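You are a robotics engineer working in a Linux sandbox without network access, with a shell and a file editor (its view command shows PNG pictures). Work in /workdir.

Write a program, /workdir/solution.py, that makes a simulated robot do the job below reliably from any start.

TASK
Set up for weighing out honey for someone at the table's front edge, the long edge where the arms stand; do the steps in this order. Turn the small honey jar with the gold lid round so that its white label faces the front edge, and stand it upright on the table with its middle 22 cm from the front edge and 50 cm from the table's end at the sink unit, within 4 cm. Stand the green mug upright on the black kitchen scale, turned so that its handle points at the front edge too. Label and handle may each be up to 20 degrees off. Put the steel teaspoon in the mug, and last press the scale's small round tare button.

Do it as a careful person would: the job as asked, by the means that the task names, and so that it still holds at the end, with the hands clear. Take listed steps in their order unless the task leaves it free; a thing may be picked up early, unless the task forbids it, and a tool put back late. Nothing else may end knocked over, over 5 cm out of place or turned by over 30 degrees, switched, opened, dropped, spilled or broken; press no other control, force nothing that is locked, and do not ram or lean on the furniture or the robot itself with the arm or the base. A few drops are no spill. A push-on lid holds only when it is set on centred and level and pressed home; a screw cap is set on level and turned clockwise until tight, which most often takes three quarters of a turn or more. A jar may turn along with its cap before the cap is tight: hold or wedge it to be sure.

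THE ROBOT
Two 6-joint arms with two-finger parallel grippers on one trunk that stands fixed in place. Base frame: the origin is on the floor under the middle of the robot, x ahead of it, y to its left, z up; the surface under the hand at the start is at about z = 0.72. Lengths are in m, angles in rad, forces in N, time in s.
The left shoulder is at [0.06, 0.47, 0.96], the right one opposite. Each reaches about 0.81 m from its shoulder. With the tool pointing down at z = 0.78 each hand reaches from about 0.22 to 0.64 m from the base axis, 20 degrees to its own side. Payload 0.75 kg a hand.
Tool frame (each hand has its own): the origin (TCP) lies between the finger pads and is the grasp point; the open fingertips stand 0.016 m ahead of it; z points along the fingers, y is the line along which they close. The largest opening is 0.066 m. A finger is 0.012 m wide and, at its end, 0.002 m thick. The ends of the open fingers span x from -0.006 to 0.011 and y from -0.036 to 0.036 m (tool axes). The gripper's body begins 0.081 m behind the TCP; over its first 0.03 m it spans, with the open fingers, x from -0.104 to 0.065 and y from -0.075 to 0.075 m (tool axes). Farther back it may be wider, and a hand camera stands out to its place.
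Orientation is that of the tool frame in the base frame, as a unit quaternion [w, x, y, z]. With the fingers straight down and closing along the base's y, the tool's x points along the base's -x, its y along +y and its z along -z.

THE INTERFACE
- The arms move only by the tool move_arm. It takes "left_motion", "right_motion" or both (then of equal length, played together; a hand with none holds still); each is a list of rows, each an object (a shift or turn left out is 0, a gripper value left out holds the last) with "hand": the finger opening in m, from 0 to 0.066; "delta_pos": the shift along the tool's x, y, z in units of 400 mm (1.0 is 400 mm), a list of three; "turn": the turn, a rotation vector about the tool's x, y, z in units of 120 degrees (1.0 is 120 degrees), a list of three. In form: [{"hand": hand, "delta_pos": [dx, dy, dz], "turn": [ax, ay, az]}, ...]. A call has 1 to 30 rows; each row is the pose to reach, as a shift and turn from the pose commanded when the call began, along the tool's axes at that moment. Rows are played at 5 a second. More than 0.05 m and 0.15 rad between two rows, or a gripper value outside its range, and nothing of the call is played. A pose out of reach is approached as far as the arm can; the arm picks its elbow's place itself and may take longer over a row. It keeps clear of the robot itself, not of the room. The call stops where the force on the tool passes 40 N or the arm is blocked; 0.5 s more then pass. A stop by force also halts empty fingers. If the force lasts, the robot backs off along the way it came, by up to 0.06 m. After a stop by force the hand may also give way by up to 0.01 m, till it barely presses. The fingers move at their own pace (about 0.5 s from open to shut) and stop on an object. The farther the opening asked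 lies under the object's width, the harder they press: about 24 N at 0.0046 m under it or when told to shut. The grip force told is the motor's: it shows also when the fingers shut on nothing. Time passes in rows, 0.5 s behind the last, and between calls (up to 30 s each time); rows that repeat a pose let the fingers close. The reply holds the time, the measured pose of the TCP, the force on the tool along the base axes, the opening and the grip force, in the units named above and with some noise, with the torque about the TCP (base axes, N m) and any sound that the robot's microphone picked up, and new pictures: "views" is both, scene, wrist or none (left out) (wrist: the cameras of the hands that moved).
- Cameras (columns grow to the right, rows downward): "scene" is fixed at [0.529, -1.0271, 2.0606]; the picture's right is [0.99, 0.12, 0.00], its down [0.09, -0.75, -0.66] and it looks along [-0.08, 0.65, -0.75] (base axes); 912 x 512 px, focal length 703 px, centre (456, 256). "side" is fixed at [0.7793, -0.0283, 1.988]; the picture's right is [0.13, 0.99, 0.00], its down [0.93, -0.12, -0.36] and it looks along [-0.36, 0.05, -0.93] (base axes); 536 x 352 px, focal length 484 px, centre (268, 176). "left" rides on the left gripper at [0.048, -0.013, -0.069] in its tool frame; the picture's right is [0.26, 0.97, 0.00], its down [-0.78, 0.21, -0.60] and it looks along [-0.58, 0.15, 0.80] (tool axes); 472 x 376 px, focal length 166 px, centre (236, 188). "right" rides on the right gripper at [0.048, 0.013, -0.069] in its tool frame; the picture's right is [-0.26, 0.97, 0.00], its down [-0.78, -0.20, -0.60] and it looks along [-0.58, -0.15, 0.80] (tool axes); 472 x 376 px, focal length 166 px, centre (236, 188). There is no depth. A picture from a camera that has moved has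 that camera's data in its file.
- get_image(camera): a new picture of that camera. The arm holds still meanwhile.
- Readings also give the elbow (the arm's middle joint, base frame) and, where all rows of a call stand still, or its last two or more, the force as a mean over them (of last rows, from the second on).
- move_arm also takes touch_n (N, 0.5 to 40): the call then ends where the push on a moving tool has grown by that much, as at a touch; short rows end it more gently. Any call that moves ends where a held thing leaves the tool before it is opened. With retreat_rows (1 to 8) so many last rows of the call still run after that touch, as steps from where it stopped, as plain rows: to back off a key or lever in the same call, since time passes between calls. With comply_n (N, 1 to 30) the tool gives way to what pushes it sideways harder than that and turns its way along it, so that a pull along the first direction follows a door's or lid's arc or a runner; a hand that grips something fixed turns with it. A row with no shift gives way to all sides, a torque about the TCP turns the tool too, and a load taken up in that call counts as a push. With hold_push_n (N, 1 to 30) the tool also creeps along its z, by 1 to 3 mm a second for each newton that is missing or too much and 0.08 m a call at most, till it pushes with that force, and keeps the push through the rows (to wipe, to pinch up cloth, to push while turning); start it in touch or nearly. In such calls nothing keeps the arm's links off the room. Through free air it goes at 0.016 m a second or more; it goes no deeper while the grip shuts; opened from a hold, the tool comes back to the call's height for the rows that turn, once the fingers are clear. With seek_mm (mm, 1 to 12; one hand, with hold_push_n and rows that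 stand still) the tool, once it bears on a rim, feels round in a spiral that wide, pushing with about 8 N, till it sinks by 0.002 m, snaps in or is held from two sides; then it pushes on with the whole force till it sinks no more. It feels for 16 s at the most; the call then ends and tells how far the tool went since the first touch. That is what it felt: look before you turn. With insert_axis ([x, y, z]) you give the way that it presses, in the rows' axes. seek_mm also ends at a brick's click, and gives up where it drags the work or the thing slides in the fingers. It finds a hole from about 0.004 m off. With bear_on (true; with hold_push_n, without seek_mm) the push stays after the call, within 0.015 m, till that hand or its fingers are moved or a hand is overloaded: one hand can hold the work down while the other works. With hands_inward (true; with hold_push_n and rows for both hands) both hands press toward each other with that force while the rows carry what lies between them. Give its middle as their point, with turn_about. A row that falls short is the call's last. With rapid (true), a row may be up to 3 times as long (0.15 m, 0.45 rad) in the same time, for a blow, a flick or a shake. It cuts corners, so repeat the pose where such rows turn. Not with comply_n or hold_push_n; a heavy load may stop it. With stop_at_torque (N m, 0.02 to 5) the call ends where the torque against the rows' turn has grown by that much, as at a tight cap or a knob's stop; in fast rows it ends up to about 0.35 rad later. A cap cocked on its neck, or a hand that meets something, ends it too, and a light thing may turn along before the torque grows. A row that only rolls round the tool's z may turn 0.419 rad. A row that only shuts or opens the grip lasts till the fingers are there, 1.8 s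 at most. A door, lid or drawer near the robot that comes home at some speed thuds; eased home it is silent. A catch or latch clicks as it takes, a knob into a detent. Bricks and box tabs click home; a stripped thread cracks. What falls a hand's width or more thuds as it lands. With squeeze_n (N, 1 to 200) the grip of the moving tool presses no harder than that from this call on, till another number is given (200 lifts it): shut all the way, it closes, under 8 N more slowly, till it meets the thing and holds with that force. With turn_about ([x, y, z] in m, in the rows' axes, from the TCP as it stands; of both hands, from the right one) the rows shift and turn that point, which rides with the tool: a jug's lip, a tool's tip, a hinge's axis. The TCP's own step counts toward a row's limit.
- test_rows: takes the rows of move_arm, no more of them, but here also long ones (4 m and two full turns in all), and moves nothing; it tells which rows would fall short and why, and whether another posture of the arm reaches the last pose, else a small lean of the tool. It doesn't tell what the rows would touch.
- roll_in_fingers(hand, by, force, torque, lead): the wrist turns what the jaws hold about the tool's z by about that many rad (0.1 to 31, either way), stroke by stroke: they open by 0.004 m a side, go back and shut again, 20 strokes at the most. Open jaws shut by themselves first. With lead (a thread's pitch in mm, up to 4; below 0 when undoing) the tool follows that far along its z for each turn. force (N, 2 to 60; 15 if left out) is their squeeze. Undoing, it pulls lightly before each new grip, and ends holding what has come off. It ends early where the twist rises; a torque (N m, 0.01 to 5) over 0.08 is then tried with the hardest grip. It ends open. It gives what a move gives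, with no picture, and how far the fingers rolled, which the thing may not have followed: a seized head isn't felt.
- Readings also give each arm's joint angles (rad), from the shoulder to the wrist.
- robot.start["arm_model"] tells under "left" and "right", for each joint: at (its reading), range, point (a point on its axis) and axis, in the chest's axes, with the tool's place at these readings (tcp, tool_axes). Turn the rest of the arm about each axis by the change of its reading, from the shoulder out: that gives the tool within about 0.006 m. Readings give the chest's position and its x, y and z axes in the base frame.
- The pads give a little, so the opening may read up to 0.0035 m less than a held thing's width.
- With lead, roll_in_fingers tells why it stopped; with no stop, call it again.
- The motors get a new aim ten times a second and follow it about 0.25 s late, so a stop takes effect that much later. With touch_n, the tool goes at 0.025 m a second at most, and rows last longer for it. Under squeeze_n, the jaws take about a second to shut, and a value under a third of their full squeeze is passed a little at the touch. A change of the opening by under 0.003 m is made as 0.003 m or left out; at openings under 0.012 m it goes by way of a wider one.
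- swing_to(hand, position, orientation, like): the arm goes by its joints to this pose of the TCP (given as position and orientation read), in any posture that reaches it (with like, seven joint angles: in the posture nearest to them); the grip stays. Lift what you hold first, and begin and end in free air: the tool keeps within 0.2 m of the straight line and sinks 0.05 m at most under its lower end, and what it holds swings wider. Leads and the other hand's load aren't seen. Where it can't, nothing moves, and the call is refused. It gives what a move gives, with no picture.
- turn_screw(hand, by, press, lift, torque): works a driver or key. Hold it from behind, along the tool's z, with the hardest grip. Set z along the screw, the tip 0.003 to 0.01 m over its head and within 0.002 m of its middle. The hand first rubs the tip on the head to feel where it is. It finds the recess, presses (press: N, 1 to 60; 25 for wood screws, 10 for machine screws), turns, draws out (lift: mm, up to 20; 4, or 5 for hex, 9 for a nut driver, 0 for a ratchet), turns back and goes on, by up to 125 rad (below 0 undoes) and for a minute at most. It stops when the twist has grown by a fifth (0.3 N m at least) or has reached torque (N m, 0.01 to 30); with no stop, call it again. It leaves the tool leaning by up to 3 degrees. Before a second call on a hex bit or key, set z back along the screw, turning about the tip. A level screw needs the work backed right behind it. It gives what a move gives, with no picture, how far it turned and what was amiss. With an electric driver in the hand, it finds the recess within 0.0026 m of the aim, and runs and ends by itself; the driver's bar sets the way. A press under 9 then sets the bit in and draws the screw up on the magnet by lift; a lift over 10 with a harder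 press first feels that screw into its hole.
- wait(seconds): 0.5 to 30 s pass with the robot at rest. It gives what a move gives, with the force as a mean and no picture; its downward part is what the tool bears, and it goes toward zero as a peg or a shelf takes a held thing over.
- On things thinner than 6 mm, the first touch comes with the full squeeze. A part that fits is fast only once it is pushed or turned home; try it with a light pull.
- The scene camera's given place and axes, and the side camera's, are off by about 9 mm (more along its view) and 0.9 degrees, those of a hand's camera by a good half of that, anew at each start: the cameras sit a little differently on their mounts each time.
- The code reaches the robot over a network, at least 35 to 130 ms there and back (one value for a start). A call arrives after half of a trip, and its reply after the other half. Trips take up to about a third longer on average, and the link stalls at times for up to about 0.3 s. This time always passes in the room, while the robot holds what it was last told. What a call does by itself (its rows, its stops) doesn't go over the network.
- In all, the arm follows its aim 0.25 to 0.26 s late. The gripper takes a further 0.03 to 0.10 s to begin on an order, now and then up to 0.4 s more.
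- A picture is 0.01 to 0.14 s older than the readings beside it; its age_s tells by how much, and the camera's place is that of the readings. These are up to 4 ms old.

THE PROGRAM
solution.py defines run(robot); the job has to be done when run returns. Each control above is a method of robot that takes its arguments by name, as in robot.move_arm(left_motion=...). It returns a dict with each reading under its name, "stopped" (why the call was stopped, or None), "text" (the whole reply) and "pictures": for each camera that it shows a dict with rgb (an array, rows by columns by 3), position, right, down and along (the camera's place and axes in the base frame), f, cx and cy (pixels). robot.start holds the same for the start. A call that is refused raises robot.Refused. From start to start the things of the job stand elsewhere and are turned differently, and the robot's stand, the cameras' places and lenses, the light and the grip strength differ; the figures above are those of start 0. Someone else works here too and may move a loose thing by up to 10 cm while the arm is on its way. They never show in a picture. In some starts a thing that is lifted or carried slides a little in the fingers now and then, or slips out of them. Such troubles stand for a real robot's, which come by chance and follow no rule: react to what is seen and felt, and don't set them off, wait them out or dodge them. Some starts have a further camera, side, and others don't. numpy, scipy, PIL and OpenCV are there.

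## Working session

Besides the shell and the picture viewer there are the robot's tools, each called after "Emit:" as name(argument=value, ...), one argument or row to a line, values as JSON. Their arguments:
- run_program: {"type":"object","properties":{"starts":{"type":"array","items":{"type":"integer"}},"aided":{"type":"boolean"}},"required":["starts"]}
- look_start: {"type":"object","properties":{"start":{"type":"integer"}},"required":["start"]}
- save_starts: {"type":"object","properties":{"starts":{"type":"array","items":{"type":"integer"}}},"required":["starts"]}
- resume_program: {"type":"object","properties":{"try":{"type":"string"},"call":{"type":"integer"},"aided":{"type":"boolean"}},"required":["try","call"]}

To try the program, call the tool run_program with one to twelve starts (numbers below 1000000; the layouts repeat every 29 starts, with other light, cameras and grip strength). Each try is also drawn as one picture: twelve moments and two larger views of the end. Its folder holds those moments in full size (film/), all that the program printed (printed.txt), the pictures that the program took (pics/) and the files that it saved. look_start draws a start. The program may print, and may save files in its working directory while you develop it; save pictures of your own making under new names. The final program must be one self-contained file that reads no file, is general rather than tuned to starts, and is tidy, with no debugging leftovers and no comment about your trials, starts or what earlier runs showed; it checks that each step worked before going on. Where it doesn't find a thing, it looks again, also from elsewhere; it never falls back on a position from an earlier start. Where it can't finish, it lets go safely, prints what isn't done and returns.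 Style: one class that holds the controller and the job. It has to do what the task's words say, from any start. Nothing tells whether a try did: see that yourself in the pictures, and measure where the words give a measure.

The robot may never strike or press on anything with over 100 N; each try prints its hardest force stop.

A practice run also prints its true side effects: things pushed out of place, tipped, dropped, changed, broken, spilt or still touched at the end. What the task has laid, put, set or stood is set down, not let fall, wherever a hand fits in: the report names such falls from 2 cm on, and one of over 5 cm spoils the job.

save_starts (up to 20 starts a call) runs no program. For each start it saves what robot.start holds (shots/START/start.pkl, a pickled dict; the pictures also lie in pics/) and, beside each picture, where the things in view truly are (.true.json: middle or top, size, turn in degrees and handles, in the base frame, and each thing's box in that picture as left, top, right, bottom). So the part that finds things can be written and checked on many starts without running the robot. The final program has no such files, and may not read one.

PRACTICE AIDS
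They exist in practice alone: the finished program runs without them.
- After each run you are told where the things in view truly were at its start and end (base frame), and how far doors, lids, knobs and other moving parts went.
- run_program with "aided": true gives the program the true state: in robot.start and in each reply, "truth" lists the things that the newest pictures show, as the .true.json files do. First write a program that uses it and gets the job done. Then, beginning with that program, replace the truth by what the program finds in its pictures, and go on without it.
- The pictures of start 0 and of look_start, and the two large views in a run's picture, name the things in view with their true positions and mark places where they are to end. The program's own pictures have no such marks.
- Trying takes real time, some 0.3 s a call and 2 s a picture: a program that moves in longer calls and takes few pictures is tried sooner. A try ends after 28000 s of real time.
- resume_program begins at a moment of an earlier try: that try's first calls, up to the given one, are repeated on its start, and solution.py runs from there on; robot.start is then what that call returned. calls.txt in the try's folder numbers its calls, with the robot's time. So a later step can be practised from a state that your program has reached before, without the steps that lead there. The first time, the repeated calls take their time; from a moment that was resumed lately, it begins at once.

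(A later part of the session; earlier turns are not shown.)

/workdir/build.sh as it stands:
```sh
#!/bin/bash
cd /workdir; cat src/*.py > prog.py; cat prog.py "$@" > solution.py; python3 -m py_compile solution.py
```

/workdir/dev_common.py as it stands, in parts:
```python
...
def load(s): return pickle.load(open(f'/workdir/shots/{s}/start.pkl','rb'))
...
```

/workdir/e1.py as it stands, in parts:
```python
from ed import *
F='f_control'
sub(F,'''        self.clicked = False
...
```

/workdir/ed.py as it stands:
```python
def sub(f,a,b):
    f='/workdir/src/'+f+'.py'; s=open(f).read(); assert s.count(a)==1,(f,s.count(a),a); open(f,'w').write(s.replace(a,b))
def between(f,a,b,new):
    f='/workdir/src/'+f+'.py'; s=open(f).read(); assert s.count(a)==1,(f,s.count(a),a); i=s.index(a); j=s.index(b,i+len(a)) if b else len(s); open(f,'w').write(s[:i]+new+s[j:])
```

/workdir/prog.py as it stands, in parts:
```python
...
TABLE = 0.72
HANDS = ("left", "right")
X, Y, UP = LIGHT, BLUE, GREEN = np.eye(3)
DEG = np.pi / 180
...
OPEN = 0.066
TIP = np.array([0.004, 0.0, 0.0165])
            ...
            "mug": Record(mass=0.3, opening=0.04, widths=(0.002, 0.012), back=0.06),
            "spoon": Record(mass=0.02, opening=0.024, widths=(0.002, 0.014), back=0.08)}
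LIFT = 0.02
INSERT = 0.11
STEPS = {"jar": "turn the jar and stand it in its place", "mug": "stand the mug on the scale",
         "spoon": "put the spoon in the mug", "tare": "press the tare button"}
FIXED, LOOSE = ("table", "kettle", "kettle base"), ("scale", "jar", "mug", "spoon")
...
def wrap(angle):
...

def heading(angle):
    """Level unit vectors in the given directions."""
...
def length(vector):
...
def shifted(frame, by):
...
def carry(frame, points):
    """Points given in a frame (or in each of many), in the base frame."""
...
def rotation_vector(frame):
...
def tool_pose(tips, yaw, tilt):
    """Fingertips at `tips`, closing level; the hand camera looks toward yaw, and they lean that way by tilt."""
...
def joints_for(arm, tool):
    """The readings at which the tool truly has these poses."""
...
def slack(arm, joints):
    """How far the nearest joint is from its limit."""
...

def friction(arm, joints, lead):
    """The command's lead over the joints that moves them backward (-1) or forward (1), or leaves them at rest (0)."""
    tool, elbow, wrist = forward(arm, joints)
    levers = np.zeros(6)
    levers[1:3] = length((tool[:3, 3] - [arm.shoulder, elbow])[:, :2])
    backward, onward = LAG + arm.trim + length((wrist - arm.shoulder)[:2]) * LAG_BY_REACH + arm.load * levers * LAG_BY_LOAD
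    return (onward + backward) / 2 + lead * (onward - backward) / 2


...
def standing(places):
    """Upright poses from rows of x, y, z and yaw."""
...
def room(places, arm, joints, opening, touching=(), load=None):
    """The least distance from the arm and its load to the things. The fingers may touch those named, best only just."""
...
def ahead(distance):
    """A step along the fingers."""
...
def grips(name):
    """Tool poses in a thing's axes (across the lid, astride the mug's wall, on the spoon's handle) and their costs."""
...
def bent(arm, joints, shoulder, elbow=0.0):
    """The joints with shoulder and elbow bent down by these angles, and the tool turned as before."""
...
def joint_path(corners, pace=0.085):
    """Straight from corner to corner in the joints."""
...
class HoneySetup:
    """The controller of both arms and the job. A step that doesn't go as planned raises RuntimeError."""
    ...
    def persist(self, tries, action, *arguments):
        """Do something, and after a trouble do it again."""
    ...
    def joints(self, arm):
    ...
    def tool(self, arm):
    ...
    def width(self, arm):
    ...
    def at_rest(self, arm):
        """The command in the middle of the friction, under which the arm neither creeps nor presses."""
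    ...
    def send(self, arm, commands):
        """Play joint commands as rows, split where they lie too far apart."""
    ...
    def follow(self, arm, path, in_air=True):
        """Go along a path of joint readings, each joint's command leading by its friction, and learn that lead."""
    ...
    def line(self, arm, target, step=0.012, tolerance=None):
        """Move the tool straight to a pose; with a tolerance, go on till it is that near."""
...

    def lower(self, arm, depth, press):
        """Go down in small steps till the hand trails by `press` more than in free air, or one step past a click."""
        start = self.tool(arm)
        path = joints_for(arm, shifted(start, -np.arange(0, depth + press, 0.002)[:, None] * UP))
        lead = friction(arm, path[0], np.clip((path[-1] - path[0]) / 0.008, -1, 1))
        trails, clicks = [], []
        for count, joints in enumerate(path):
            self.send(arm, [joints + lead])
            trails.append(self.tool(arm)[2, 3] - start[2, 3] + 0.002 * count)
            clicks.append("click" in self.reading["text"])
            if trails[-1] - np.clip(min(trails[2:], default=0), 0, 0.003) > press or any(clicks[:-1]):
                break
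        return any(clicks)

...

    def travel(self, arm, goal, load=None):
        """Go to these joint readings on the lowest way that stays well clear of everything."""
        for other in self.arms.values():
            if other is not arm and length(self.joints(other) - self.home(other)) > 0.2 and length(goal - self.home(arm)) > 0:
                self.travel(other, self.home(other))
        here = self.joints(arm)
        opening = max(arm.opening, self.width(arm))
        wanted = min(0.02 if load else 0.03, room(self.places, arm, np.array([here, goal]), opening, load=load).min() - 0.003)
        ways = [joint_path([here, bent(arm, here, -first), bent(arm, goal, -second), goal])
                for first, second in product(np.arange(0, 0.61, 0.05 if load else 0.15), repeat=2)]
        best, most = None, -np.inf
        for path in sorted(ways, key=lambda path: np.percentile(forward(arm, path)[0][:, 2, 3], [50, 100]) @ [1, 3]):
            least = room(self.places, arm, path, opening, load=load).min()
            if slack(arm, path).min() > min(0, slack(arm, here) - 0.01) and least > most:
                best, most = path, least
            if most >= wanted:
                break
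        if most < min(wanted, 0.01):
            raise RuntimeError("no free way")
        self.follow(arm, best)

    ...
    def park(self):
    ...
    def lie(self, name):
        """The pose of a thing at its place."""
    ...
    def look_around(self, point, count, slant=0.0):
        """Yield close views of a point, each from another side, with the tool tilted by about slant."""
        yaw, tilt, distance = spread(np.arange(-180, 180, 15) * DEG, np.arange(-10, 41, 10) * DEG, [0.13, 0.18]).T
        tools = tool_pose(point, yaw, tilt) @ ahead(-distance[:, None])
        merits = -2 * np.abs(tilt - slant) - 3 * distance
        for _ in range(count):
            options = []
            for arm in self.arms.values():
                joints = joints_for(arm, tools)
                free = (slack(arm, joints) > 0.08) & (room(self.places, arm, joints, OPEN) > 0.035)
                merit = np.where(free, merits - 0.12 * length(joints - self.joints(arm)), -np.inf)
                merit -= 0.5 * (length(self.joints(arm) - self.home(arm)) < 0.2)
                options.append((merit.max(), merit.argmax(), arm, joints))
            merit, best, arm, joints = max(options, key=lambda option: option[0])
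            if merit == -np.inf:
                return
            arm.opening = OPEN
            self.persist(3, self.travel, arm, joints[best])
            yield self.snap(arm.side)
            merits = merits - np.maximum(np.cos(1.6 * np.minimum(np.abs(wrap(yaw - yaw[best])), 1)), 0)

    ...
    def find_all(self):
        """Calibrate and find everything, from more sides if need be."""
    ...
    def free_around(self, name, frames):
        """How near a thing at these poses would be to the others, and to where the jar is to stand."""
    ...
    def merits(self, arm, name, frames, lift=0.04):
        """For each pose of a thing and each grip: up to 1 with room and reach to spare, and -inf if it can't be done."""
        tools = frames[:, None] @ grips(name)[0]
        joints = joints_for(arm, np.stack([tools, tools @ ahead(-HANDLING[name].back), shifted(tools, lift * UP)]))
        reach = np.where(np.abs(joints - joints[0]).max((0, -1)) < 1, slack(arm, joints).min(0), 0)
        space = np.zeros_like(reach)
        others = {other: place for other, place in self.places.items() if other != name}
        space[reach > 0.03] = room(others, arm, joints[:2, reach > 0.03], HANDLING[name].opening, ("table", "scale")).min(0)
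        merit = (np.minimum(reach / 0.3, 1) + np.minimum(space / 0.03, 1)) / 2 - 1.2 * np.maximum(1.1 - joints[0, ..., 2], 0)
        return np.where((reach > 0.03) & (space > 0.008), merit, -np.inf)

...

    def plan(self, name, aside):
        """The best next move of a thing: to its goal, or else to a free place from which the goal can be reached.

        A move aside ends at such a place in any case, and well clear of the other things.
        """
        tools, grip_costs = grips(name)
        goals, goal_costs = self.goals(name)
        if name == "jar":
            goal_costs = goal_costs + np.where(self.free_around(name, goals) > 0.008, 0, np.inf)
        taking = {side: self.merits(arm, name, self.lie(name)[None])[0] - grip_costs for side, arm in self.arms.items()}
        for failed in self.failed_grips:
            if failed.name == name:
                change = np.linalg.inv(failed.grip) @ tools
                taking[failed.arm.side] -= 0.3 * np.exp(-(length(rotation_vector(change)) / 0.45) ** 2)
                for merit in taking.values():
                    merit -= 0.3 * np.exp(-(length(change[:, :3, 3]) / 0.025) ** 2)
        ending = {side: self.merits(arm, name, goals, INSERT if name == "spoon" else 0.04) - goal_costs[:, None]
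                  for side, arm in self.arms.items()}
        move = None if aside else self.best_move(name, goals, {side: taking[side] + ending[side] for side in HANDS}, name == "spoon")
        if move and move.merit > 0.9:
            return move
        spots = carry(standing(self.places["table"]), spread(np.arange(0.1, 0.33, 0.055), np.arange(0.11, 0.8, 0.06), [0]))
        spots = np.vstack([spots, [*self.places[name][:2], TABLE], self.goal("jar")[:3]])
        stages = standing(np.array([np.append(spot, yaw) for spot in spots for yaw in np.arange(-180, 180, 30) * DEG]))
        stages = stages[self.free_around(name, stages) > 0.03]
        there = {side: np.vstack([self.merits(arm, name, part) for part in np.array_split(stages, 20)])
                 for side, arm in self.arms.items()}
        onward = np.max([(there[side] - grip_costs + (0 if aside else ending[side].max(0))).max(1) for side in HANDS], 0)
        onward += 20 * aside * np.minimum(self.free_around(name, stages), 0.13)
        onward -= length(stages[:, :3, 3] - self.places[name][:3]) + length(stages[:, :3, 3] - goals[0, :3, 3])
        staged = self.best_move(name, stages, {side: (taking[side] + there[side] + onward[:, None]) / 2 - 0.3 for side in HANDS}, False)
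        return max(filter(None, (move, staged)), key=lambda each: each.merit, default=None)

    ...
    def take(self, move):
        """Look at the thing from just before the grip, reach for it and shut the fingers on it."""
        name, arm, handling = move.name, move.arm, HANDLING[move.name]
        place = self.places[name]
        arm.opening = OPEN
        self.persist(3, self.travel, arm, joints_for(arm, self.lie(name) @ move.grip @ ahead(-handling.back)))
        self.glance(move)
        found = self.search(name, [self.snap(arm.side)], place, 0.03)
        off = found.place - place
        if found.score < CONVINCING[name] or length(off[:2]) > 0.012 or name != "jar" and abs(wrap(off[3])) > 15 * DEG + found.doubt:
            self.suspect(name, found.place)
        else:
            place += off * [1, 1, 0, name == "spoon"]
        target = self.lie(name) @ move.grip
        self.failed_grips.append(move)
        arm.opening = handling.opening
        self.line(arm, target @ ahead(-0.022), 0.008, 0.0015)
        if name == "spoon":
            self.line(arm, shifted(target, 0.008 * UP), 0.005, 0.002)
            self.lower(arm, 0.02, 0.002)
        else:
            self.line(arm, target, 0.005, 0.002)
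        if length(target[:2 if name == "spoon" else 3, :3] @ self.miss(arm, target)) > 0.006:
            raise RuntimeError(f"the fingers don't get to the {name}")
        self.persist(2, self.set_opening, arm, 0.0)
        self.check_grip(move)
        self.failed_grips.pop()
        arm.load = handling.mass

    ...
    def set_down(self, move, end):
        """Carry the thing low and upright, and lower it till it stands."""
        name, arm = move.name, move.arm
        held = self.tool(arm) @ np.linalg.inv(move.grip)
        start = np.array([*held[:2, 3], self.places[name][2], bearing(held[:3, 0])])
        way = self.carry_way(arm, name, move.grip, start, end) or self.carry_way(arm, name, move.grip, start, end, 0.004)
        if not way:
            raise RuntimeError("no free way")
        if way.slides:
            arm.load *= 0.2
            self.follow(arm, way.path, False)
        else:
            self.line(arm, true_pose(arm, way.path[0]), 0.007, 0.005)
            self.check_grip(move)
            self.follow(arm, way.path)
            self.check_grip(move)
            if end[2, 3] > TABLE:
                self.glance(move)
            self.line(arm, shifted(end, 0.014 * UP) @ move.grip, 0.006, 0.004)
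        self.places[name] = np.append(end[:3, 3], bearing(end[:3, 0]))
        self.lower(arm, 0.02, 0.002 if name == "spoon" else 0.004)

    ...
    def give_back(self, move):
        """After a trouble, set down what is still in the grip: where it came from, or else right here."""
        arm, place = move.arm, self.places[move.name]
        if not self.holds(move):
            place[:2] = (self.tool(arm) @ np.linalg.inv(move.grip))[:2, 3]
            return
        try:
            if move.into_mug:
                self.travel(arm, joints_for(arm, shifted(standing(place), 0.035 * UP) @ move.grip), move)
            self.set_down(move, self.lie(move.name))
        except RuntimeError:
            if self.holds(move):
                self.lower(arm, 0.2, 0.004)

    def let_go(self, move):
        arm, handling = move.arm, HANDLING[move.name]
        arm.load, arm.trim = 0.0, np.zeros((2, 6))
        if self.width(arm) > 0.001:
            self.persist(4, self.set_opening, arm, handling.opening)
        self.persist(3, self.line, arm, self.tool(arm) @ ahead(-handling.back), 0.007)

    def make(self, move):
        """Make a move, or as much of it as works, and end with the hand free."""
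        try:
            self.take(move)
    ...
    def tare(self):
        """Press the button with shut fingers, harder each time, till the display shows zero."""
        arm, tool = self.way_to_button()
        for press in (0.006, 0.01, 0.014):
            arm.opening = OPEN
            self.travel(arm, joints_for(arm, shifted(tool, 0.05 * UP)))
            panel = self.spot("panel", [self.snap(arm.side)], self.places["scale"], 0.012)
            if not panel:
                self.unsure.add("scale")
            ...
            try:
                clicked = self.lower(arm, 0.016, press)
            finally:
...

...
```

View /workdir/runs/023_start16/film.png

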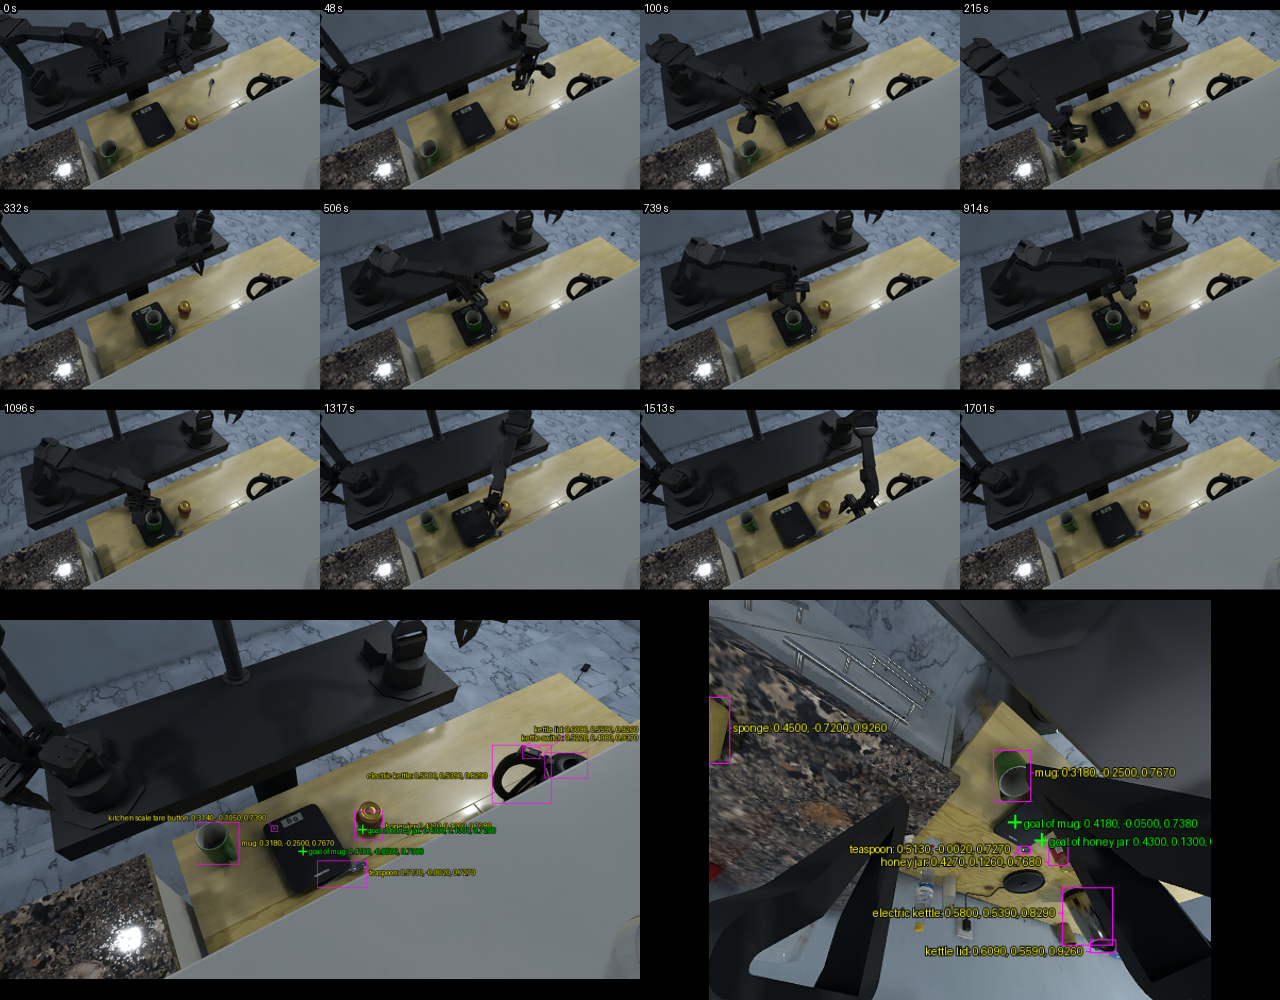

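```bash
cd /workdir && cat > t48.py <<'E'
import pickle,sys,numpy as np
from prog import *
np.set_printoptions(precision=2,suppress=True,linewidth=170)
d=pickle.load(open('runs/023_start16/log.pkl','rb'))
for i in (48,49,50,51,52,53,59,65):
    c,rd,p=d['log'][i]; print(i,c,np.array(rd[c+'_joint angles']),rd[c+'_position'],rd[c+'_force'])
E
python3 t48.py; sed -n '/^ 414/,/^ 474/p;/^1139/,$p' runs/023_start16/trace.txt | grep -E "search|line|lower|set_opening|plan" | sed -E 's/  +/ /g' | cut -c1-140 | head -70; cat t46.py
```

```text
48 right [ 0.85  0.79  0.    0.73  0.05  1.63 -1.02] [0.417, -0.0485, 0.9467] [-13.6, -14.6, -8.9]
49 right [0.84 0.82 0.   0.64 0.04 1.68 0.02] [0.4247, -0.0475, 0.9541] [-17.8, -19.9, -8.2]
50 right [0.85 0.52 0.   1.2  0.03 1.26 0.04] [0.4038, -0.0657, 0.9488] [-3.7, -4.0, -7.1]
51 right [ 0.94  0.66  0.    0.96 -0.12  1.47  1.18] [0.3976, -0.0477, 0.9456] [-4.2, -7.9, -7.1]
52 right [ 0.76  0.62  0.    1.03  0.2   1.41 -1.13] [0.4234, -0.0706, 0.9495] [3.7, 3.4, -2.5]
53 right [0.81 0.97 0.   0.58 0.09 1.42 2.87] [0.4695, -0.0124, 0.8859] [-14.7, -15.3, -6.6]
59 right [0.81 0.98 0.   0.58 0.08 1.42 2.87] [0.4689, -0.0123, 0.8839] [-16.7, -16.4, -6.0]
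65 right [0.81 0.97 0.   0.62 0.08 1.41 2.87] [0.4671, -0.0152, 0.8792] [21.3, 23.1, 1.8]
 414.3 plan spoon False -> <spoon left tilt 26 yaw -170 end [ 418.3 220.7 720. -120. ] merit 0.36>
 414.3 plan spoon True -> <spoon left tilt 26 yaw -170 end [418.3 340.7 720. 60. ] merit 1.01>
 453.0 search spoon 0.03 -> [484.5 18.3 738.1 146.7] score 0.55 seen 1.00 doubt 0
 455.4 line left 0.008 0.0015 miss [0.8 0.3 0.1] calls 1 w 23.9
 459.4 line left 0.005 0.002 miss [ 0.3 -1.3 1.2] calls 1 w 23.9
 462.4 lower left 0.02 0.002 False tips [520. -7.5 741. ] F [-5.9, 5.6, 6.0] calls 4
 465.2 set_opening left 0.0 w 1.6 f 33.4
 467.9 set_opening left 0.024 w 23.7 f 0.0
 473.8 line left 0.007 miss [2.6 3.1 3. ] calls 2 w 23.7
 902.5 plan spoon False -> <spoon left tilt 26 yaw -170 end [363.3 340.7 720. 150. ] merit 0.09>
 902.5 plan spoon True -> <spoon left tilt 26 yaw -170 end [363.3 340.7 720. 150. ] merit 0.93>
 947.0 search spoon 0.03 -> [491. 30.2 738.1 135. ] score 0.79 seen 1.00 doubt 0
 958.3 line left 0.008 0.0015 miss [2.3 0.4 2.4] calls 6 w 23.9
 963.0 line left 0.005 0.002 miss [-1.1 0.6 -0.6] calls 1 w 23.9
 969.9 lower left 0.02 0.002 False tips [521.7 0. 733.4] F [-23.4, 18.0, 8.6] calls 9
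 972.6 set_opening left 0.0 w 1.6 f 33.6
 975.4 set_opening left 0.024 w 23.7 f 0.1
 991.8 line left 0.007 miss [3.7 1.7 6.2] calls 4 w 23.7
1077.8 plan spoon False -> None
1077.8 plan spoon True -> None
1077.8 plan mug True -> <mug right tilt 0 yaw 150 end [ 308.6 -259.4 720. 30. ] merit 1.84>
1097.7 search mug 0.03 -> [419.9 -49.4 738. 179. ] score 0.60 seen 0.59 doubt 5
1101.1 line right 0.008 0.0015 miss [-0.7 -0.4 -0.3] calls 3 w 40.0
1102.7 line right 0.005 0.002 miss [ 0.1 -0.4 -1.2] calls 1 w 40.0
1105.4 set_opening right 0.0 w 3.7 f 32.9
1106.6 line right 0.007 0.005 miss [-1.3 0.7 -3.9] calls 1 w 3.7
1118.9 line right 0.006 0.004 miss [-0.3 -0.4 -0.8] calls 1 w 3.7
1126.5 lower right 0.02 0.004 False tips [ 308.9 -220.1 790.8] F [-1.6, -0.2, 16.8] calls 10
1129.2 set_opening right 0.04 w 39.8 f 0.0
1131.6 line right 0.007 miss [0.5 1.7 1.3] calls 1 w 39.8
1139.3 plan spoon True -> <spoon right tilt -28 yaw 180 end [308.3 220.6 720. 90. ] merit 1.00>
1139.3 plan spoon True -> <spoon right tilt -28 yaw 180 end [308.3 220.6 720. 90. ] merit 1.00>
1157.1 search spoon 0.03 -> [513.8 46.8 720. 87.8] score 0.54 seen 0.89 doubt 0
1157.1 search spoon 0.03 -> [513.8 46.8 720. 87.8] score 0.54 seen 0.89 doubt 0
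1165.7 line right 0.008 0.0015 miss [-3.1 -0.6 6.2] calls 5 w 23.7
1165.7 line right 0.008 0.0015 miss [-3.1 -0.6 6.2] calls 5 w 23.7
1169.4 line right 0.005 0.002 miss [ 0.1 1.6 -0.9] calls 2 w 23.7
1169.4 line right 0.005 0.002 miss [ 0.1 1.6 -0.9] calls 2 w 23.7
1170.2 lower right 0.02 0.002 False tips [516.6 -34.1 752.8] F [-21.4, -17.0, 3.8] calls 1
1170.2 lower right 0.02 0.002 False tips [516.6 -34.1 752.8] F [-21.4, -17.0, 3.8] calls 1
1172.7 set_opening right 0.024 w 23.7 f 0.1
1172.7 set_opening right 0.024 w 23.7 f 0.1
1183.8 line right 0.007 miss [-2.5 -0.2 3.7] calls 3 w 23.7
1183.8 line right 0.007 miss [-2.5 -0.2 3.7] calls 3 w 23.7
1245.6 plan spoon True -> <spoon left tilt 14 yaw 175 end [308.3 280.6 720. -90. ] merit 0.86>
1245.6 plan spoon True -> <spoon left tilt 14 yaw 175 end [308.3 280.6 720. -90. ] merit 0.86>
1255.3 search spoon 0.03 -> [514.1 48.8 721.1 75.5] score 0.52 seen 0.64 doubt 0
1255.3 search spoon 0.03 -> [514.1 48.8 721.1 75.5] score 0.52 seen 0.64 doubt 0
1258.4 line left 0.008 0.0015 miss [-1.1 -0.9 0.2] calls 2 w 23.7
1258.4 line left 0.008 0.0015 miss [-1.1 -0.9 0.2] calls 2 w 23.7
1259.8 line left 0.005 0.002 miss [-0.2 -0.1 0. ] calls 1 w 23.7
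1259.8 line left 0.005 0.002 miss [-0.2 -0.1 0. ] calls 1 w 23.7
1261.3 lower left 0.02 0.002 False tips [495.4 -35.2 751.3] F [-0.9, 2.4, 5.3] calls 2
1261.3 lower left 0.02 0.002 False tips [495.4 -35.2 751.3] F [-0.9, 2.4, 5.3] calls 2
1264.2 set_opening left 0.0 w 0.0 f 25.8
1264.2 set_opening left 0.0 w 0.0 f 25.8
1267.2 line left 0.007 miss [ 3. -3.7 4.3] calls 1 w 0.0
1267.2 line left 0.007 miss [ 3. -3.7 4.3] calls 1 w 0.0
1295.7 plan spoon True -> <spoon left tilt 14 yaw 175 end [ 418.3 280.7 720. -150. ] merit 0.72>
1295.7 plan spoon True -> <spoon left tilt 14 yaw 175 end [ 418.3 280.7 720. -150. ] merit 0.72>
1318.9 search spoon 0.03 -> [508.5 49.5 729. 78.6] score 0.62 seen 1.00 doubt 0
1318.9 search spoon 0.03 -> [508.5 49.5 729. 78.6] score 0.62 seen 1.00 doubt 0
1323.2 line left 0.008 0.0015 miss [-0.2 0.4 0.2] calls 4 w 23.9
1323.2 line left 0.008 0.0015 miss [-0.2 0.4 0.2] calls 4 w 23.9
1324.5 line left 0.005 0.002 miss [-0.5 -0.9 0.7] calls 1 w 23.9
1324.5 line left 0.005 0.002 miss [-0.5 -0.9 0.7] calls 1 w 23.9
1328.3 lower left 0.02 0.002 False tips [501.6 5.8 743. ] F [-14.6, 14.1, 11.0] calls 5
1328.3 lower left 0.02 0.002 False tips [501.6 5.8 743. ] F [-14.6, 14.1, 11.0] calls 5
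1331.1 set_opening left 0.0 w 0.0 f 25.9
1331.1 set_opening left 0.0 w 0.0 f 25.9
import glob,re,os,sys,numpy as np
rows=[]
for p in sorted(glob.glob('runs/0*/trace.txt')):
    run=p.split('/')[1]
    if run<(sys.argv[1] if sys.argv[1:] else '019'): continue
    L=open(p).read().split('\n'); cur=None
    for l in L:
        m=re.search(r'take <spoon (\w+) tilt (\S+) yaw (\S+)',l)
        if m: cur=dict(run=run,side=m[1],tilt=float(m[2]),yaw=float(m[3])); continue
        if cur is None: continue
        m=re.search(r'search spoon.*-> \[(.*?)\]',l)
        if m: cur['pl']=np.array(m[1].split(),float)
        m=re.search(r'lower .* tips \[(.*?)\] F \[(.*?)\] calls (\d+)',l)
        if m: cur['tips']=np.array(m[1].split(),float); cur['F']=np.array(m[2].split(','),float); cur['n']=int(m[3])
        m=re.search(r'set_opening \w+ 0.0 w (\S+) f (\S+)',l)
        if m and 'tips' in cur: cur['w']=float(m[1]); rows.append(cur); cur=None
        if cur and 'TROUBLE in take' in l: cur=None
seen={}
for r in rows:
    seen[r['run']]=seen.get(r['run'],0)+1
    if seen[r['run']]>(5 if r['run']>'023' else 1): continue
    sh=np.array([60,470 if r['side']=='left' else -470]); d=r['tips'][:2]-r['pl'][:2]; a=np.radians(r['pl'][3])
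    print(r['run'],r['side'][0],'t%3.0f y%4.0f'%(r['tilt'],r['yaw']),'reach %3.0f'%np.linalg.norm(r['tips'][:2]-sh),'along %4.0f side %4.1f'%(d@[np.cos(a),np.sin(a)],d@[-np.sin(a),np.cos(a)]),'z0 %.0f dz %4.1f'%(r['pl'][2],r['tips'][2]-720-5.2*abs(np.sin(np.radians(r['tilt'])))),'Fz %4.1f n %2d w %.1f'%(r['F'][2],r['n'],r['w']))
```

```bash
cd /workdir && cat > devlow.py <<'E'


import pickle
def run(robot):
    np.set_printoptions(precision=1,suppress=True,linewidth=200)
    job=HoneySetup(robot); job.find_all(); out=[]; rows=[]
    rng=np.random.default_rng(1)
    for side in HANDS:
        arm=job.arms[side]
        for reach in (0.28,0.36,0.46,0.54,0.6,0.64):
            best=None
            for a in rng.permutation(np.arange(-80,30,4))*DEG*arm.sign:
                for yaw in rng.permutation(np.arange(-180,180,30))*DEG:
                    tilt=rng.choice([-28,-15,0,15,28])*DEG
                    p=np.append((arm.shoulder+reach*heading(a))[:2],TABLE)
                    loc=np.linalg.inv(standing(job.places['table']))@np.append(p,1)
                    if loc[0]<.04 or loc[1]<.05: continue
                    t=tool_pose(p+0.0052*abs(np.sin(tilt))*UP,yaw,tilt)
                    j=joints_for(arm,np.stack([t,t@ahead(-.08)]))
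                    if slack(arm,j).min()>.1 and room(job.places,arm,j,.03,('table',)).min()>.02: best=t; break
                if best is not None: break
            if best is None: continue
            try:
                arm.opening=OPEN; job.persist(3,job.travel,arm,j[1]); arm.opening=.024
                job.line(arm,t@ahead(-.022),.008,.0015); job.line(arm,shifted(t,.008*UP),.005,.002)
                start=job.tool(arm); path=joints_for(arm,shifted(start,-np.arange(0,.0221,.002)[:,None]*UP))
                lead=friction(arm,path[0],np.clip((path[-1]-path[0])/.008,-1,1))
                miss=lambda: carry(job.tool(arm),[TIP])[0]-carry(t,[TIP])[0]
                zs=[miss()]; F=[job.reading[side+'_force'][2]]
                for q in path:
                    job.send(arm,[q+lead]); zs.append(miss()); F.append(job.reading[side+'_force'][2])
                job.send(arm,[job.joints(arm)+friction(arm,job.joints(arm),-0.4*np.array([0,1,1,0,0,0]))]*2); a1=miss(); f1=job.reading[side+'_force'][2]
                arm.opening=0.; job.send(arm,[arm.command]*5); a2=miss()
                out.append('%s r%.2f t%3.0f q3 %.2f z %s | %.1f %.1f xy %s Fz %s|%.0f'%(side[0],reach,tilt/DEG,path[0,2],' '.join('%.1f'%(z[2]*1e3) for z in zs),a1[2]*1e3,a2[2]*1e3,(a2-zs[0])[:2]*1e3,' '.join('%.0f'%f for f in F[::3]),f1))
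                rows.append((side,reach,tilt,path[0],np.array(zs),F,a1,a2))
                job.line(arm,job.tool(arm)@ahead(-.08),.007)
            except RuntimeError as e:
                out.append('%s r%.2f trouble %s'%(side,reach,str(e)[:60]))
                with suppress(RuntimeError): job.line(arm,shifted(job.tool(arm),.08*UP),.007)
    job.park()
    open('low.txt','w').write('\n'.join(out)+'\n'); pickle.dump(rows,open('low.pkl','wb'))
E
./build.sh devlow.py
```

```text
(no output)
```

Emit:
run_program(
  starts=[28,16,9,23],
  aided=true,
)

```text
start 28: the program ran to its end; ended at 348 s after 198 calls; force stops 4, the hardest at 41 N; side effects: none; picture: runs/024_start28/film.png
truly, at the start (base frame, m): honey jar middle [0.587, 0.111, 0.768], turned 60.0 degrees; pale worktable top top [0.578, 0.46, 0.72], turned -90.0 degrees; mug middle [0.47, -0.166, 0.767], turned 146.0 degrees; kitchen scale pan top [0.418, 0.05, 0.738], turned -90.0 degrees; teaspoon middle [0.368, 0.389, 0.727], turned -77.0 degrees; kitchen scale tare button middle [0.314, -0.005, 0.739], slid to -0.0 (shut 0.0, open 0.002); kitchen scale middle [0.4, 0.05, 0.729], turned -90.0 degrees; lid middle [0.587, 0.111, 0.812], turned 60.0 degrees; tear strip middle [0.671, -0.05, 0.725], turned -90.0 degrees; tear strip middle [0.672, -0.15, 0.725], turned -90.0 degrees
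truly, at the end (base frame, m): honey jar middle [0.587, 0.111, 0.768], turned 60.0 degrees; pale worktable top top [0.578, 0.46, 0.72], turned -90.0 degrees; mug middle [0.47, -0.166, 0.767], turned 146.0 degrees; kitchen scale pan top [0.418, 0.05, 0.738], turned -90.0 degrees; teaspoon middle [0.368, 0.389, 0.727], turned -77.0 degrees; kitchen scale tare button middle [0.314, -0.005, 0.739], slid to -0.0 (shut 0.0, open 0.002); sponge middle [0.45, -0.62, 0.926]; kettle switch middle [0.522, 0.598, 0.937], turned to 0.0 degrees (shut 0.0, open 14.0); kettle lid middle [0.609, 0.659, 0.926], turned to -0.0 degrees (shut 0.0, open 78.0); top left sink unit drawer middle [0.581, -0.504, 0.789], slid to 0.0 (shut 0.0, open 0.475)
truly, parts that move: kitchen scale tare button slides from 0 (shut) to 2 (open) mm: -0 at the start, -0 to -0 on the way, -0 at the end; top left sink unit drawer slides from 0 (shut) to 475 (open) mm: 0 at the start, 0 to 0 on the way, 0 at the end; kettle switch turns from 0 (shut) to 14 (open) degrees: 0 at the start, 0 to 0 on the way, 0 at the end; kettle lid turns from 0 (shut) to 78 (open) degrees: -0 at the start, -0 to -0 on the way, -0 at the end; second left sink unit drawer slides from 0 (shut) to 475 (open) mm: 0 at the start, 0 to 0 on the way, 0 at the end

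start 16: the program ran to its end; ended at 533 s after 324 calls; force stops 5, the hardest at 40 N; side effects: none; picture: runs/024_start16/film.png
truly, at the start (base frame, m): honey jar middle [0.515, 0.115, 0.768], turned 109.0 degrees; pale worktable top top [0.578, 0.36, 0.72], turned -90.0 degrees; mug middle [0.472, -0.301, 0.767], turned -19.0 degrees; kitchen scale pan top [0.418, -0.05, 0.738], turned -90.0 degrees; teaspoon middle [0.353, 0.361, 0.727], turned 136.0 degrees; kitchen scale tare button middle [0.314, -0.105, 0.739], slid to -0.0 (shut 0.0, open 0.002); lid middle [0.515, 0.115, 0.812], turned 109.0 degrees; kitchen scale middle [0.4, -0.05, 0.729], turned -90.0 degrees; kettle switch middle [0.522, 0.498, 0.937], turned to 0.0 degrees (shut 0.0, open 14.0)
truly, at the end (base frame, m): honey jar middle [0.515, 0.115, 0.768], turned 109.0 degrees; pale worktable top top [0.578, 0.36, 0.72], turned -90.0 degrees; mug middle [0.472, -0.301, 0.767], turned -19.0 degrees; kitchen scale pan top [0.418, -0.05, 0.738], turned -90.0 degrees; teaspoon middle [0.353, 0.361, 0.727], turned 136.0 degrees; kitchen scale tare button middle [0.314, -0.105, 0.739], slid to -0.0 (shut 0.0, open 0.002); kettle switch middle [0.522, 0.498, 0.937], turned to 0.0 degrees (shut 0.0, open 14.0); sponge middle [0.45, -0.72, 0.926]; kettle lid middle [0.609, 0.559, 0.926], turned to -0.0 degrees (shut 0.0, open 78.0)
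truly, parts that move: kitchen scale tare button slides from 0 (shut) to 2 (open) mm: -0 at the start, -0 to -0 on the way, -0 at the end; kettle switch turns from 0 (shut) to 14 (open) degrees: 0 at the start, 0 to 0 on the way, 0 at the end; kettle lid turns from 0 (shut) to 78 (open) degrees: -0 at the start, -0 to -0 on the way, -0 at the end; top left sink unit drawer slides from 0 (shut) to 475 (open) mm: 0 at the start, 0 to 0 on the way, 0 at the end; second left sink unit drawer slides from 0 (shut) to 475 (open) mm: 0 at the start, 0 to 0 on the way, 0 at the end

start 9: the program ran to its end; ended at 477 s after 280 calls; force stops 3, the hardest at 40 N; side effects: none; picture: runs/024_start9/film.png
truly, at the start (base frame, m): honey jar middle [0.638, 0.11, 0.768], turned -19.0 degrees; pale worktable top top [0.628, 0.41, 0.72], turned -90.0 degrees; mug middle [0.501, -0.277, 0.767], turned 162.0 degrees; kitchen scale pan top [0.468, 0.0, 0.738], turned -90.0 degrees; teaspoon middle [0.461, 0.311, 0.727], turned -16.0 degrees; kitchen scale tare button middle [0.364, -0.055, 0.739], slid to -0.0 (shut 0.0, open 0.002); kettle switch middle [0.572, 0.548, 0.937], turned to 0.0 degrees (shut 0.0, open 14.0); kettle lid middle [0.659, 0.609, 0.926], turned to -0.0 degrees (shut 0.0, open 78.0); kitchen scale middle [0.45, 0.0, 0.729], turned -90.0 degrees; electric kettle middle [0.63, 0.589, 0.829], turned -145.0 degrees
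truly, at the end (base frame, m): honey jar middle [0.638, 0.11, 0.768], turned -19.0 degrees; pale worktable top top [0.628, 0.41, 0.72], turned -90.0 degrees; mug middle [0.501, -0.277, 0.767], turned 162.0 degrees; kitchen scale pan top [0.468, 0.0, 0.738], turned -90.0 degrees; teaspoon middle [0.461, 0.311, 0.727], turned -16.0 degrees; kitchen scale tare button middle [0.364, -0.055, 0.739], slid to -0.0 (shut 0.0, open 0.002); sponge middle [0.5, -0.67, 0.926]; kettle switch middle [0.572, 0.548, 0.937], turned to 0.0 degrees (shut 0.0, open 14.0)
truly, parts that move: kitchen scale tare button slides from 0 (shut) to 2 (open) mm: -0 at the start, -0 to -0 on the way, -0 at the end; kettle switch turns from 0 (shut) to 14 (open) degrees: 0 at the start, 0 to 0 on the way, 0 at the end; kettle lid turns from 0 (shut) to 78 (open) degrees: -0 at the start, -0 to -0 on the way, -0 at the end; top left sink unit drawer slides from 0 (shut) to 475 (open) mm: 0 at the start, 0 to 0 on the way, 0 at the end; second left sink unit drawer slides from 0 (shut) to 475 (open) mm: 0 at the start, 0 to 0 on the way, 0 at the end

start 23: the program ran to its end; ended at 331 s after 182 calls; force stops 6, the hardest at 40 N; side effects: none; picture: runs/024_start23/film.png
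truly, at the start (base frame, m): honey jar middle [0.573, 0.124, 0.768], turned -175.0 degrees; pale worktable top top [0.578, 0.41, 0.72], turned -90.0 degrees; mug middle [0.465, -0.173, 0.767], turned 74.0 degrees; kitchen scale pan top [0.418, 0.0, 0.738], turned -90.0 degrees; teaspoon middle [0.504, 0.407, 0.727], turned 2.0 degrees; kitchen scale tare button middle [0.314, -0.055, 0.739], slid to -0.0 (shut 0.0, open 0.002); kitchen scale middle [0.4, 0.0, 0.729], turned -90.0 degrees; lid middle [0.573, 0.124, 0.812], turned -175.0 degrees
truly, at the end (base frame, m): honey jar middle [0.573, 0.124, 0.768], turned -175.0 degrees; pale worktable top top [0.578, 0.41, 0.72], turned -90.0 degrees; mug middle [0.465, -0.173, 0.767], turned 74.0 degrees; kitchen scale pan top [0.418, 0.0, 0.738], turned -90.0 degrees; teaspoon middle [0.504, 0.407, 0.727], turned 2.0 degrees; kitchen scale tare button middle [0.314, -0.055, 0.739], slid to -0.0 (shut 0.0, open 0.002); kettle switch middle [0.522, 0.548, 0.937], turned to 0.0 degrees (shut 0.0, open 14.0); sponge middle [0.45, -0.67, 0.926]; kettle lid middle [0.609, 0.609, 0.926], turned to -0.0 degrees (shut 0.0, open 78.0); top left sink unit drawer middle [0.581, -0.554, 0.789], slid to 0.0 (shut 0.0, open 0.475)
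truly, parts that move: kitchen scale tare button slides from 0 (shut) to 2 (open) mm: -0 at the start, -0 to -0 on the way, -0 at the end; kettle switch turns from 0 (shut) to 14 (open) degrees: 0 at the start, 0 to 0 on the way, 0 at the end; kettle lid turns from 0 (shut) to 78 (open) degrees: -0 at the start, -0 to -0 on the way, -0 at the end; top left sink unit drawer slides from 0 (shut) to 475 (open) mm: 0 at the start, 0 to 0 on the way, 0 at the end
```

```bash
cd /workdir; for s in 28 16 9 23; do echo "== $s"; cat runs/024_start$s/low.txt | cut -c1-175; done
```

```text
== 28
left r0.28 trouble stopped in row 1 (left hand): the force on the tool passed i
left r0.36 trouble stopped in row 1 (left hand): the force on the tool passed i
left r0.46 trouble stopped in row 1 (left hand): the force on the tool passed i
l r0.54 t 15 q3 1.34 z 8.3 8.5 6.5 4.8 2.7 2.3 1.4 1.3 1.3 1.4 1.3 1.2 1.2 | 1.7 2.0 xy [ 3.3 -2.2] Fz 6 7 7 15 23|-4
l r0.60 t-15 q3 0.87 z 7.7 9.8 9.9 8.8 7.7 5.5 4.7 2.1 1.9 1.8 2.0 1.9 1.8 | 4.8 5.0 xy [ 8.7 -1.4] Fz 3 6 5 10 16|-1
right r0.36 trouble stopped in row 1 (right hand): the force on the tool passed 
r r0.46 t  0 q3 1.58 z 7.6 7.5 5.5 4.6 2.0 1.0 1.0 1.0 0.9 0.9 0.8 0.8 0.8 | 0.7 0.9 xy [0.9 1.7] Fz 5 4 12 22 31|-3
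== 16
left r0.28 trouble stopped in row 1 (left hand): the force on the tool passed i
l r0.36 t-15 q3 1.91 z 7.4 7.5 6.8 4.7 1.9 0.5 -1.5 -1.9 -2.0 -1.9 -2.0 -2.0 -2.1 | -1.8 -1.5 xy [ 2.3 -3.1] Fz -6 7 6 21 34|-3
l r0.46 t-28 q3 1.45 z 8.3 8.7 7.1 5.5 2.9 1.7 -0.3 -0.7 -0.8 -1.1 -1.2 -1.3 -1.4 | -1.0 -0.6 xy [ 2.9 -0.4] Fz 4 7 7 16 25|-2
left r0.54 trouble stopped in row 1 (left hand): the force on the tool passed i
l r0.60 t 15 q3 0.85 z 7.4 5.6 4.7 3.3 2.3 -2.2 -2.9 -3.9 -3.9 -4.3 -4.4 -4.4 -4.5 | -4.0 -4.1 xy [-0.9  1.6] Fz 4 5 6 12 16|-4
l r0.64 t 28 q3 1.01 z 8.3 8.5 7.7 5.8 3.5 2.2 -2.7 -3.6 -3.7 -3.9 -3.7 -4.0 -4.3 | -3.8 -4.0 xy [ 0.3 -0. ] Fz 2 6 8 12 18|-6
right r0.28 trouble stopped in row 1 (right hand): the force on the tool passed 
right r0.36 trouble stopped in row 1 (right hand): the force on the tool passed 
r r0.46 t 28 q3 1.76 z 7.3 7.3 5.4 3.7 1.5 -0.6 -0.9 -1.0 -1.0 -1.1 -1.1 -1.2 -1.2 | -1.0 -0.9 xy [0.9 1.3] Fz 8 7 11 22 32|-1
r r0.54 t-15 q3 0.89 z 8.2 8.1 7.8 5.5 3.5 2.5 1.0 -0.4 -0.5 -0.5 -0.6 -0.6 -0.6 | -0.5 -0.2 xy [3.2 2.2] Fz -9 6 6 10 18|-6
r r0.60 t 15 q3 0.82 z 7.7 7.9 5.9 3.3 1.6 0.1 -1.0 -1.1 -1.0 -0.8 -0.9 -0.9 -1.0 | -0.8 -0.6 xy [1.2 2.6] Fz -5 6 9 12 19|-3
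right r0.64 trouble stopped in row 1 (right hand): the force on the tool passed 
== 9
left r0.28 trouble stopped in row 1 (left hand): the force on the tool passed i
left r0.36 trouble stopped in row 1 (left hand): the force on the tool passed i
l r0.46 t-28 q3 1.58 z 9.1 8.3 6.7 4.4 2.3 0.6 0.4 0.4 0.4 0.3 0.2 -0.2 -0.3 | 1.1 1.3 xy [2.2 2.3] Fz 5 7 9 18 28|-1
l r0.54 t-15 q3 1.11 z 7.9 7.4 7.0 6.4 4.8 0.9 0.4 0.3 0.3 0.1 -0.0 -0.3 -0.4 | 12.1 13.4 xy [0.8 2.8] Fz -8 4 9 15 24|-8
l r0.60 t-28 q3 1.33 z 15.8 16.5 16.8 17.9 18.5 18.3 16.9 13.6 10.4 9.0 8.8 7.0 2.0 | 5.5 6.2 xy [3.8 1. ] Fz 4 6 7 7 7|-9
right r0.36 trouble stopped in row 1 (right hand): the force on the tool passed 
r r0.46 t 15 q3 1.32 z 7.9 7.1 6.8 4.5 2.5 1.8 -0.1 -0.3 -0.3 -0.2 -0.2 -0.2 -0.2 | -0.3 0.5 xy [2.5 3.2] Fz 5 4 5 13 23|-5
r r0.54 t  0 q3 1.11 z 8.3 8.2 8.1 7.9 5.7 2.4 0.7 0.7 0.7 0.7 0.7 0.6 0.4 | 0.3 1.2 xy [0.6 1.9] Fz -4 4 8 14 21|-5
r r0.60 t 28 q3 0.93 z 7.4 7.0 7.1 3.4 0.8 0.2 0.2 0.2 0.2 0.5 0.4 0.5 0.5 | 0.5 0.3 xy [3.2 3.8] Fz 6 7 10 11 19|-3
r r0.64 t 28 q3 1.10 z 7.6 7.6 8.1 6.4 4.1 2.5 1.6 0.6 0.5 0.4 0.5 0.6 0.5 | 0.5 1.4 xy [5.9 3.6] Fz 5 5 6 13 16|-3
== 23
left r0.28 trouble stopped in row 1 (left hand): the force on the tool passed i
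left r0.36 trouble stopped in row 1 (left hand): the force on the tool passed i
left r0.46 trouble stopped in row 1 (left hand): the force on the tool passed i
left r0.54 trouble stopped in row 2 (left hand): the force on the tool passed i
right r0.28 trouble stopped in row 1 (right hand): the force on the tool passed 
right r0.36 trouble stopped in row 1 (right hand): the force on the tool passed 
```

```bash
cd /workdir && python3 - <<'E'
from ed import *
between('f_control','    def lower(self','    def travel(self','''    def lower(self, arm, depth, push=PUSH):
        """Go down in small steps till the hand stands still and pushes that hard, or one step past a click; by depth at most."""
        start = self.tool(arm)
        path = joints_for(arm, shifted(start, -np.arange(0, depth + 0.016, 0.002)[:, None] * UP))
        lead = friction(arm, path[0], np.clip((path[-1] - path[0]) / 0.008, -1, 1))
        depths, clicks = [], []
        for joints in path:
            self.send(arm, [joints + lead])
            depths.append(start[2, 3] - self.tool(arm)[2, 3])
            clicks.append("click" in self.reading["text"])
            bears = len(depths) > 3 and depths[-1] - depths[-3] < 0.0012 and self.reading[arm.side + "_force"][2] > push
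            if bears or depths[-1] > depth or any(clicks[:-1]):
                break
        return any(clicks)

    def relax(self, arm):
        self.send(arm, [self.at_rest(arm)])

    def set_opening(self, arm, opening):
        self.relax(arm)
        arm.opening = opening
        self.send(arm, [arm.command] * 5)

''')
sub('f_control','self.lower(arm, 0.02, 0.002)\n','self.lower(arm, 0.018)\n')
sub('f_control','self.lower(arm, 0.02, 0.002 if name == "spoon" else 0.004)','self.lower(arm, 0.022)')
sub('f_control','self.lower(arm, 0.2, 0.004)','self.lower(arm, 0.2)')
sub('f_control','for press in (0.006, 0.01, 0.014):','for push in (16, 23, 30):')
sub('f_control','self.lower(arm, 0.016, press)','self.lower(arm, 0.018, push)')
sub('a_head','INSERT = 0.11\n','INSERT = 0.11\nPUSH = 11  # N that tell a touch from the joints\' friction\n')
sub('a_head','opening=0.024, widths=(0.002, 0.014)','opening=0.024, widths=(0.001, 0.014)')
sub('f_control','''                merit = np.where(free, merits - 0.12 * length(joints - self.joints(arm)), -np.inf)
''','''                merit = np.where(free, merits - 0.12 * length(joints - self.joints(arm)) - 3 * stretch(joints), -np.inf)
''')
sub('f_control','1.2 * np.maximum(1.1 - joints[0, ..., 2], 0)','1.2 * stretch(joints[0])')
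sub('b_geometry','''def friction(arm''','''def stretch(joints):
    """How much straighter the elbow is than is good for fine moves."""
    return np.maximum(1.1 - joints[..., 2], 0)


def friction(arm''')
sub('f_control','''        taking = {side: self.merits(arm, name, self.lie(name)[None])[0] - grip_costs for side, arm in self.arms.items()}
        for failed in self.failed_grips:
            if failed.name == name:
                change = np.linalg.inv(failed.grip) @ tools
                taking[failed.arm.side] -= 0.3 * np.exp(-(length(rotation_vector(change)) / 0.45) ** 2)
                for merit in taking.values():
                    merit -= 0.3 * np.exp(-(length(change[:, :3, 3]) / 0.025) ** 2)
''','''        taking = {side: self.merits(arm, name, self.lie(name)[None])[0] - costs[side] for side, arm in self.arms.items()}
''')
sub('f_control','''        tools, grip_costs = grips(name)
        goals,''','''        costs = {side: self.grip_costs(arm, name) for side, arm in self.arms.items()}
        goals,''')
sub('f_control','''    def plan(self, name, aside):''','''    def grip_costs(self, arm, name):
        """A grip costs more where it is like one that has failed."""
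        tools, costs = grips(name)
        for failed in self.failed_grips:
            if failed.name == name:
                change = np.linalg.inv(failed.grip) @ tools
                costs += 0.3 * np.exp(-(length(rotation_vector(change)) / 0.45) ** 2) * (failed.arm is arm)
                costs += 0.3 * np.exp(-(length(change[:, :3, 3]) / 0.025) ** 2)
        return costs

    def plan(self, name, aside):''')
sub('f_control','''        stages = standing(np.array([np.append(spot, yaw) for spot in spots for yaw in np.arange(-180, 180, 30) * DEG]))
        stages = stages[self.free_around(name, stages) > 0.03]
''','''        places = np.array([np.append(spot, yaw) for spot in spots for yaw in np.arange(-180, 180, 30) * DEG])
        stages = standing(places[length(wrap(places - self.places[name]) * [1, 1, 1, 0.05]) > 0.02])
        stages = stages[self.free_around(name, stages) > 0.03]
''')
sub('f_control','''        onward = np.max([(there[side] - grip_costs + (0 if aside else ending[side].max(0))).max(1) for side in HANDS], 0)
''','''        onward = np.max([(there[side] - costs[side] + (0 if aside else ending[side].max(0))).max(1) for side in HANDS], 0)
        if move:
            onward[onward < move.merit + 0.3] = -np.inf
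''')
sub('f_control','''        self.persist(3, self.line, arm, self.tool(arm) @ ahead(-handling.back), 0.007)
''','''        try:
            self.persist(3, self.line, arm, self.tool(arm) @ ahead(-handling.back), 0.007)
        except RuntimeError:
            self.follow(arm, joint_path([self.joints(arm), bent(arm, self.joints(arm), -0.15)]))
''')
sub('f_control','if self.width(arm) > 0.001:','if self.width(arm) > 0.0007:')
E
./build.sh; cat t47.py | head -30; python3 t47.py 014 | awk '{print}' | tail -100 | cut -c1-90 | column -c 200 | head -60
```

```text
import glob,re,os,sys,numpy as np
for p in sorted(glob.glob('runs/0*/trace.txt')):
    run=p.split('/')[1]
    if run<sys.argv[1]: continue
    L=open(p).read().split('\n'); cur=None; w0=None
    for l in L:
        m=re.search(r'set_opening \w+ 0.0 w (\S+) f (\S+)',l)
        if m: w0=m[1]
        m=re.search(r'set_down <mug (\w+) tilt (\S+) yaw (\S+) end \[\s*\S+\s+\S+\s+(\S+)',l)
        if m and 'TROUBLE' not in l: cur=dict(s='%s t%s y%s w %s'%(run,m[2],m[3],w0),z=float(m[4]),odd=False,w=float(w0)); continue
        if cur is None: continue
        m=re.search(r'line .* miss \[(.*?)\].* w (\S+)',l)
        if m: cur['s']+=' %s(%s)'%(m[2],m[1].split()[2]); cur['odd']|=abs(float(m[2])-cur['w'])>.7
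        m=re.search(r'lower .* tips \[(.*?)\]',l)
        if m:
            dz=float(m[1].split()[2])-cur['z']-70
            if cur['odd'] or abs(dz)>3 or sys.argv[2:]: print(cur['s'],'dz %.1f'%dz)
            else: print('.',end='')
            cur=None
        elif 'DEV' in l: cur=None
        elif 'STOP' in l or 'TROUBLE' in l: print(cur['s'],l.strip()[:70]); cur=Nonebash: column: command not found
```

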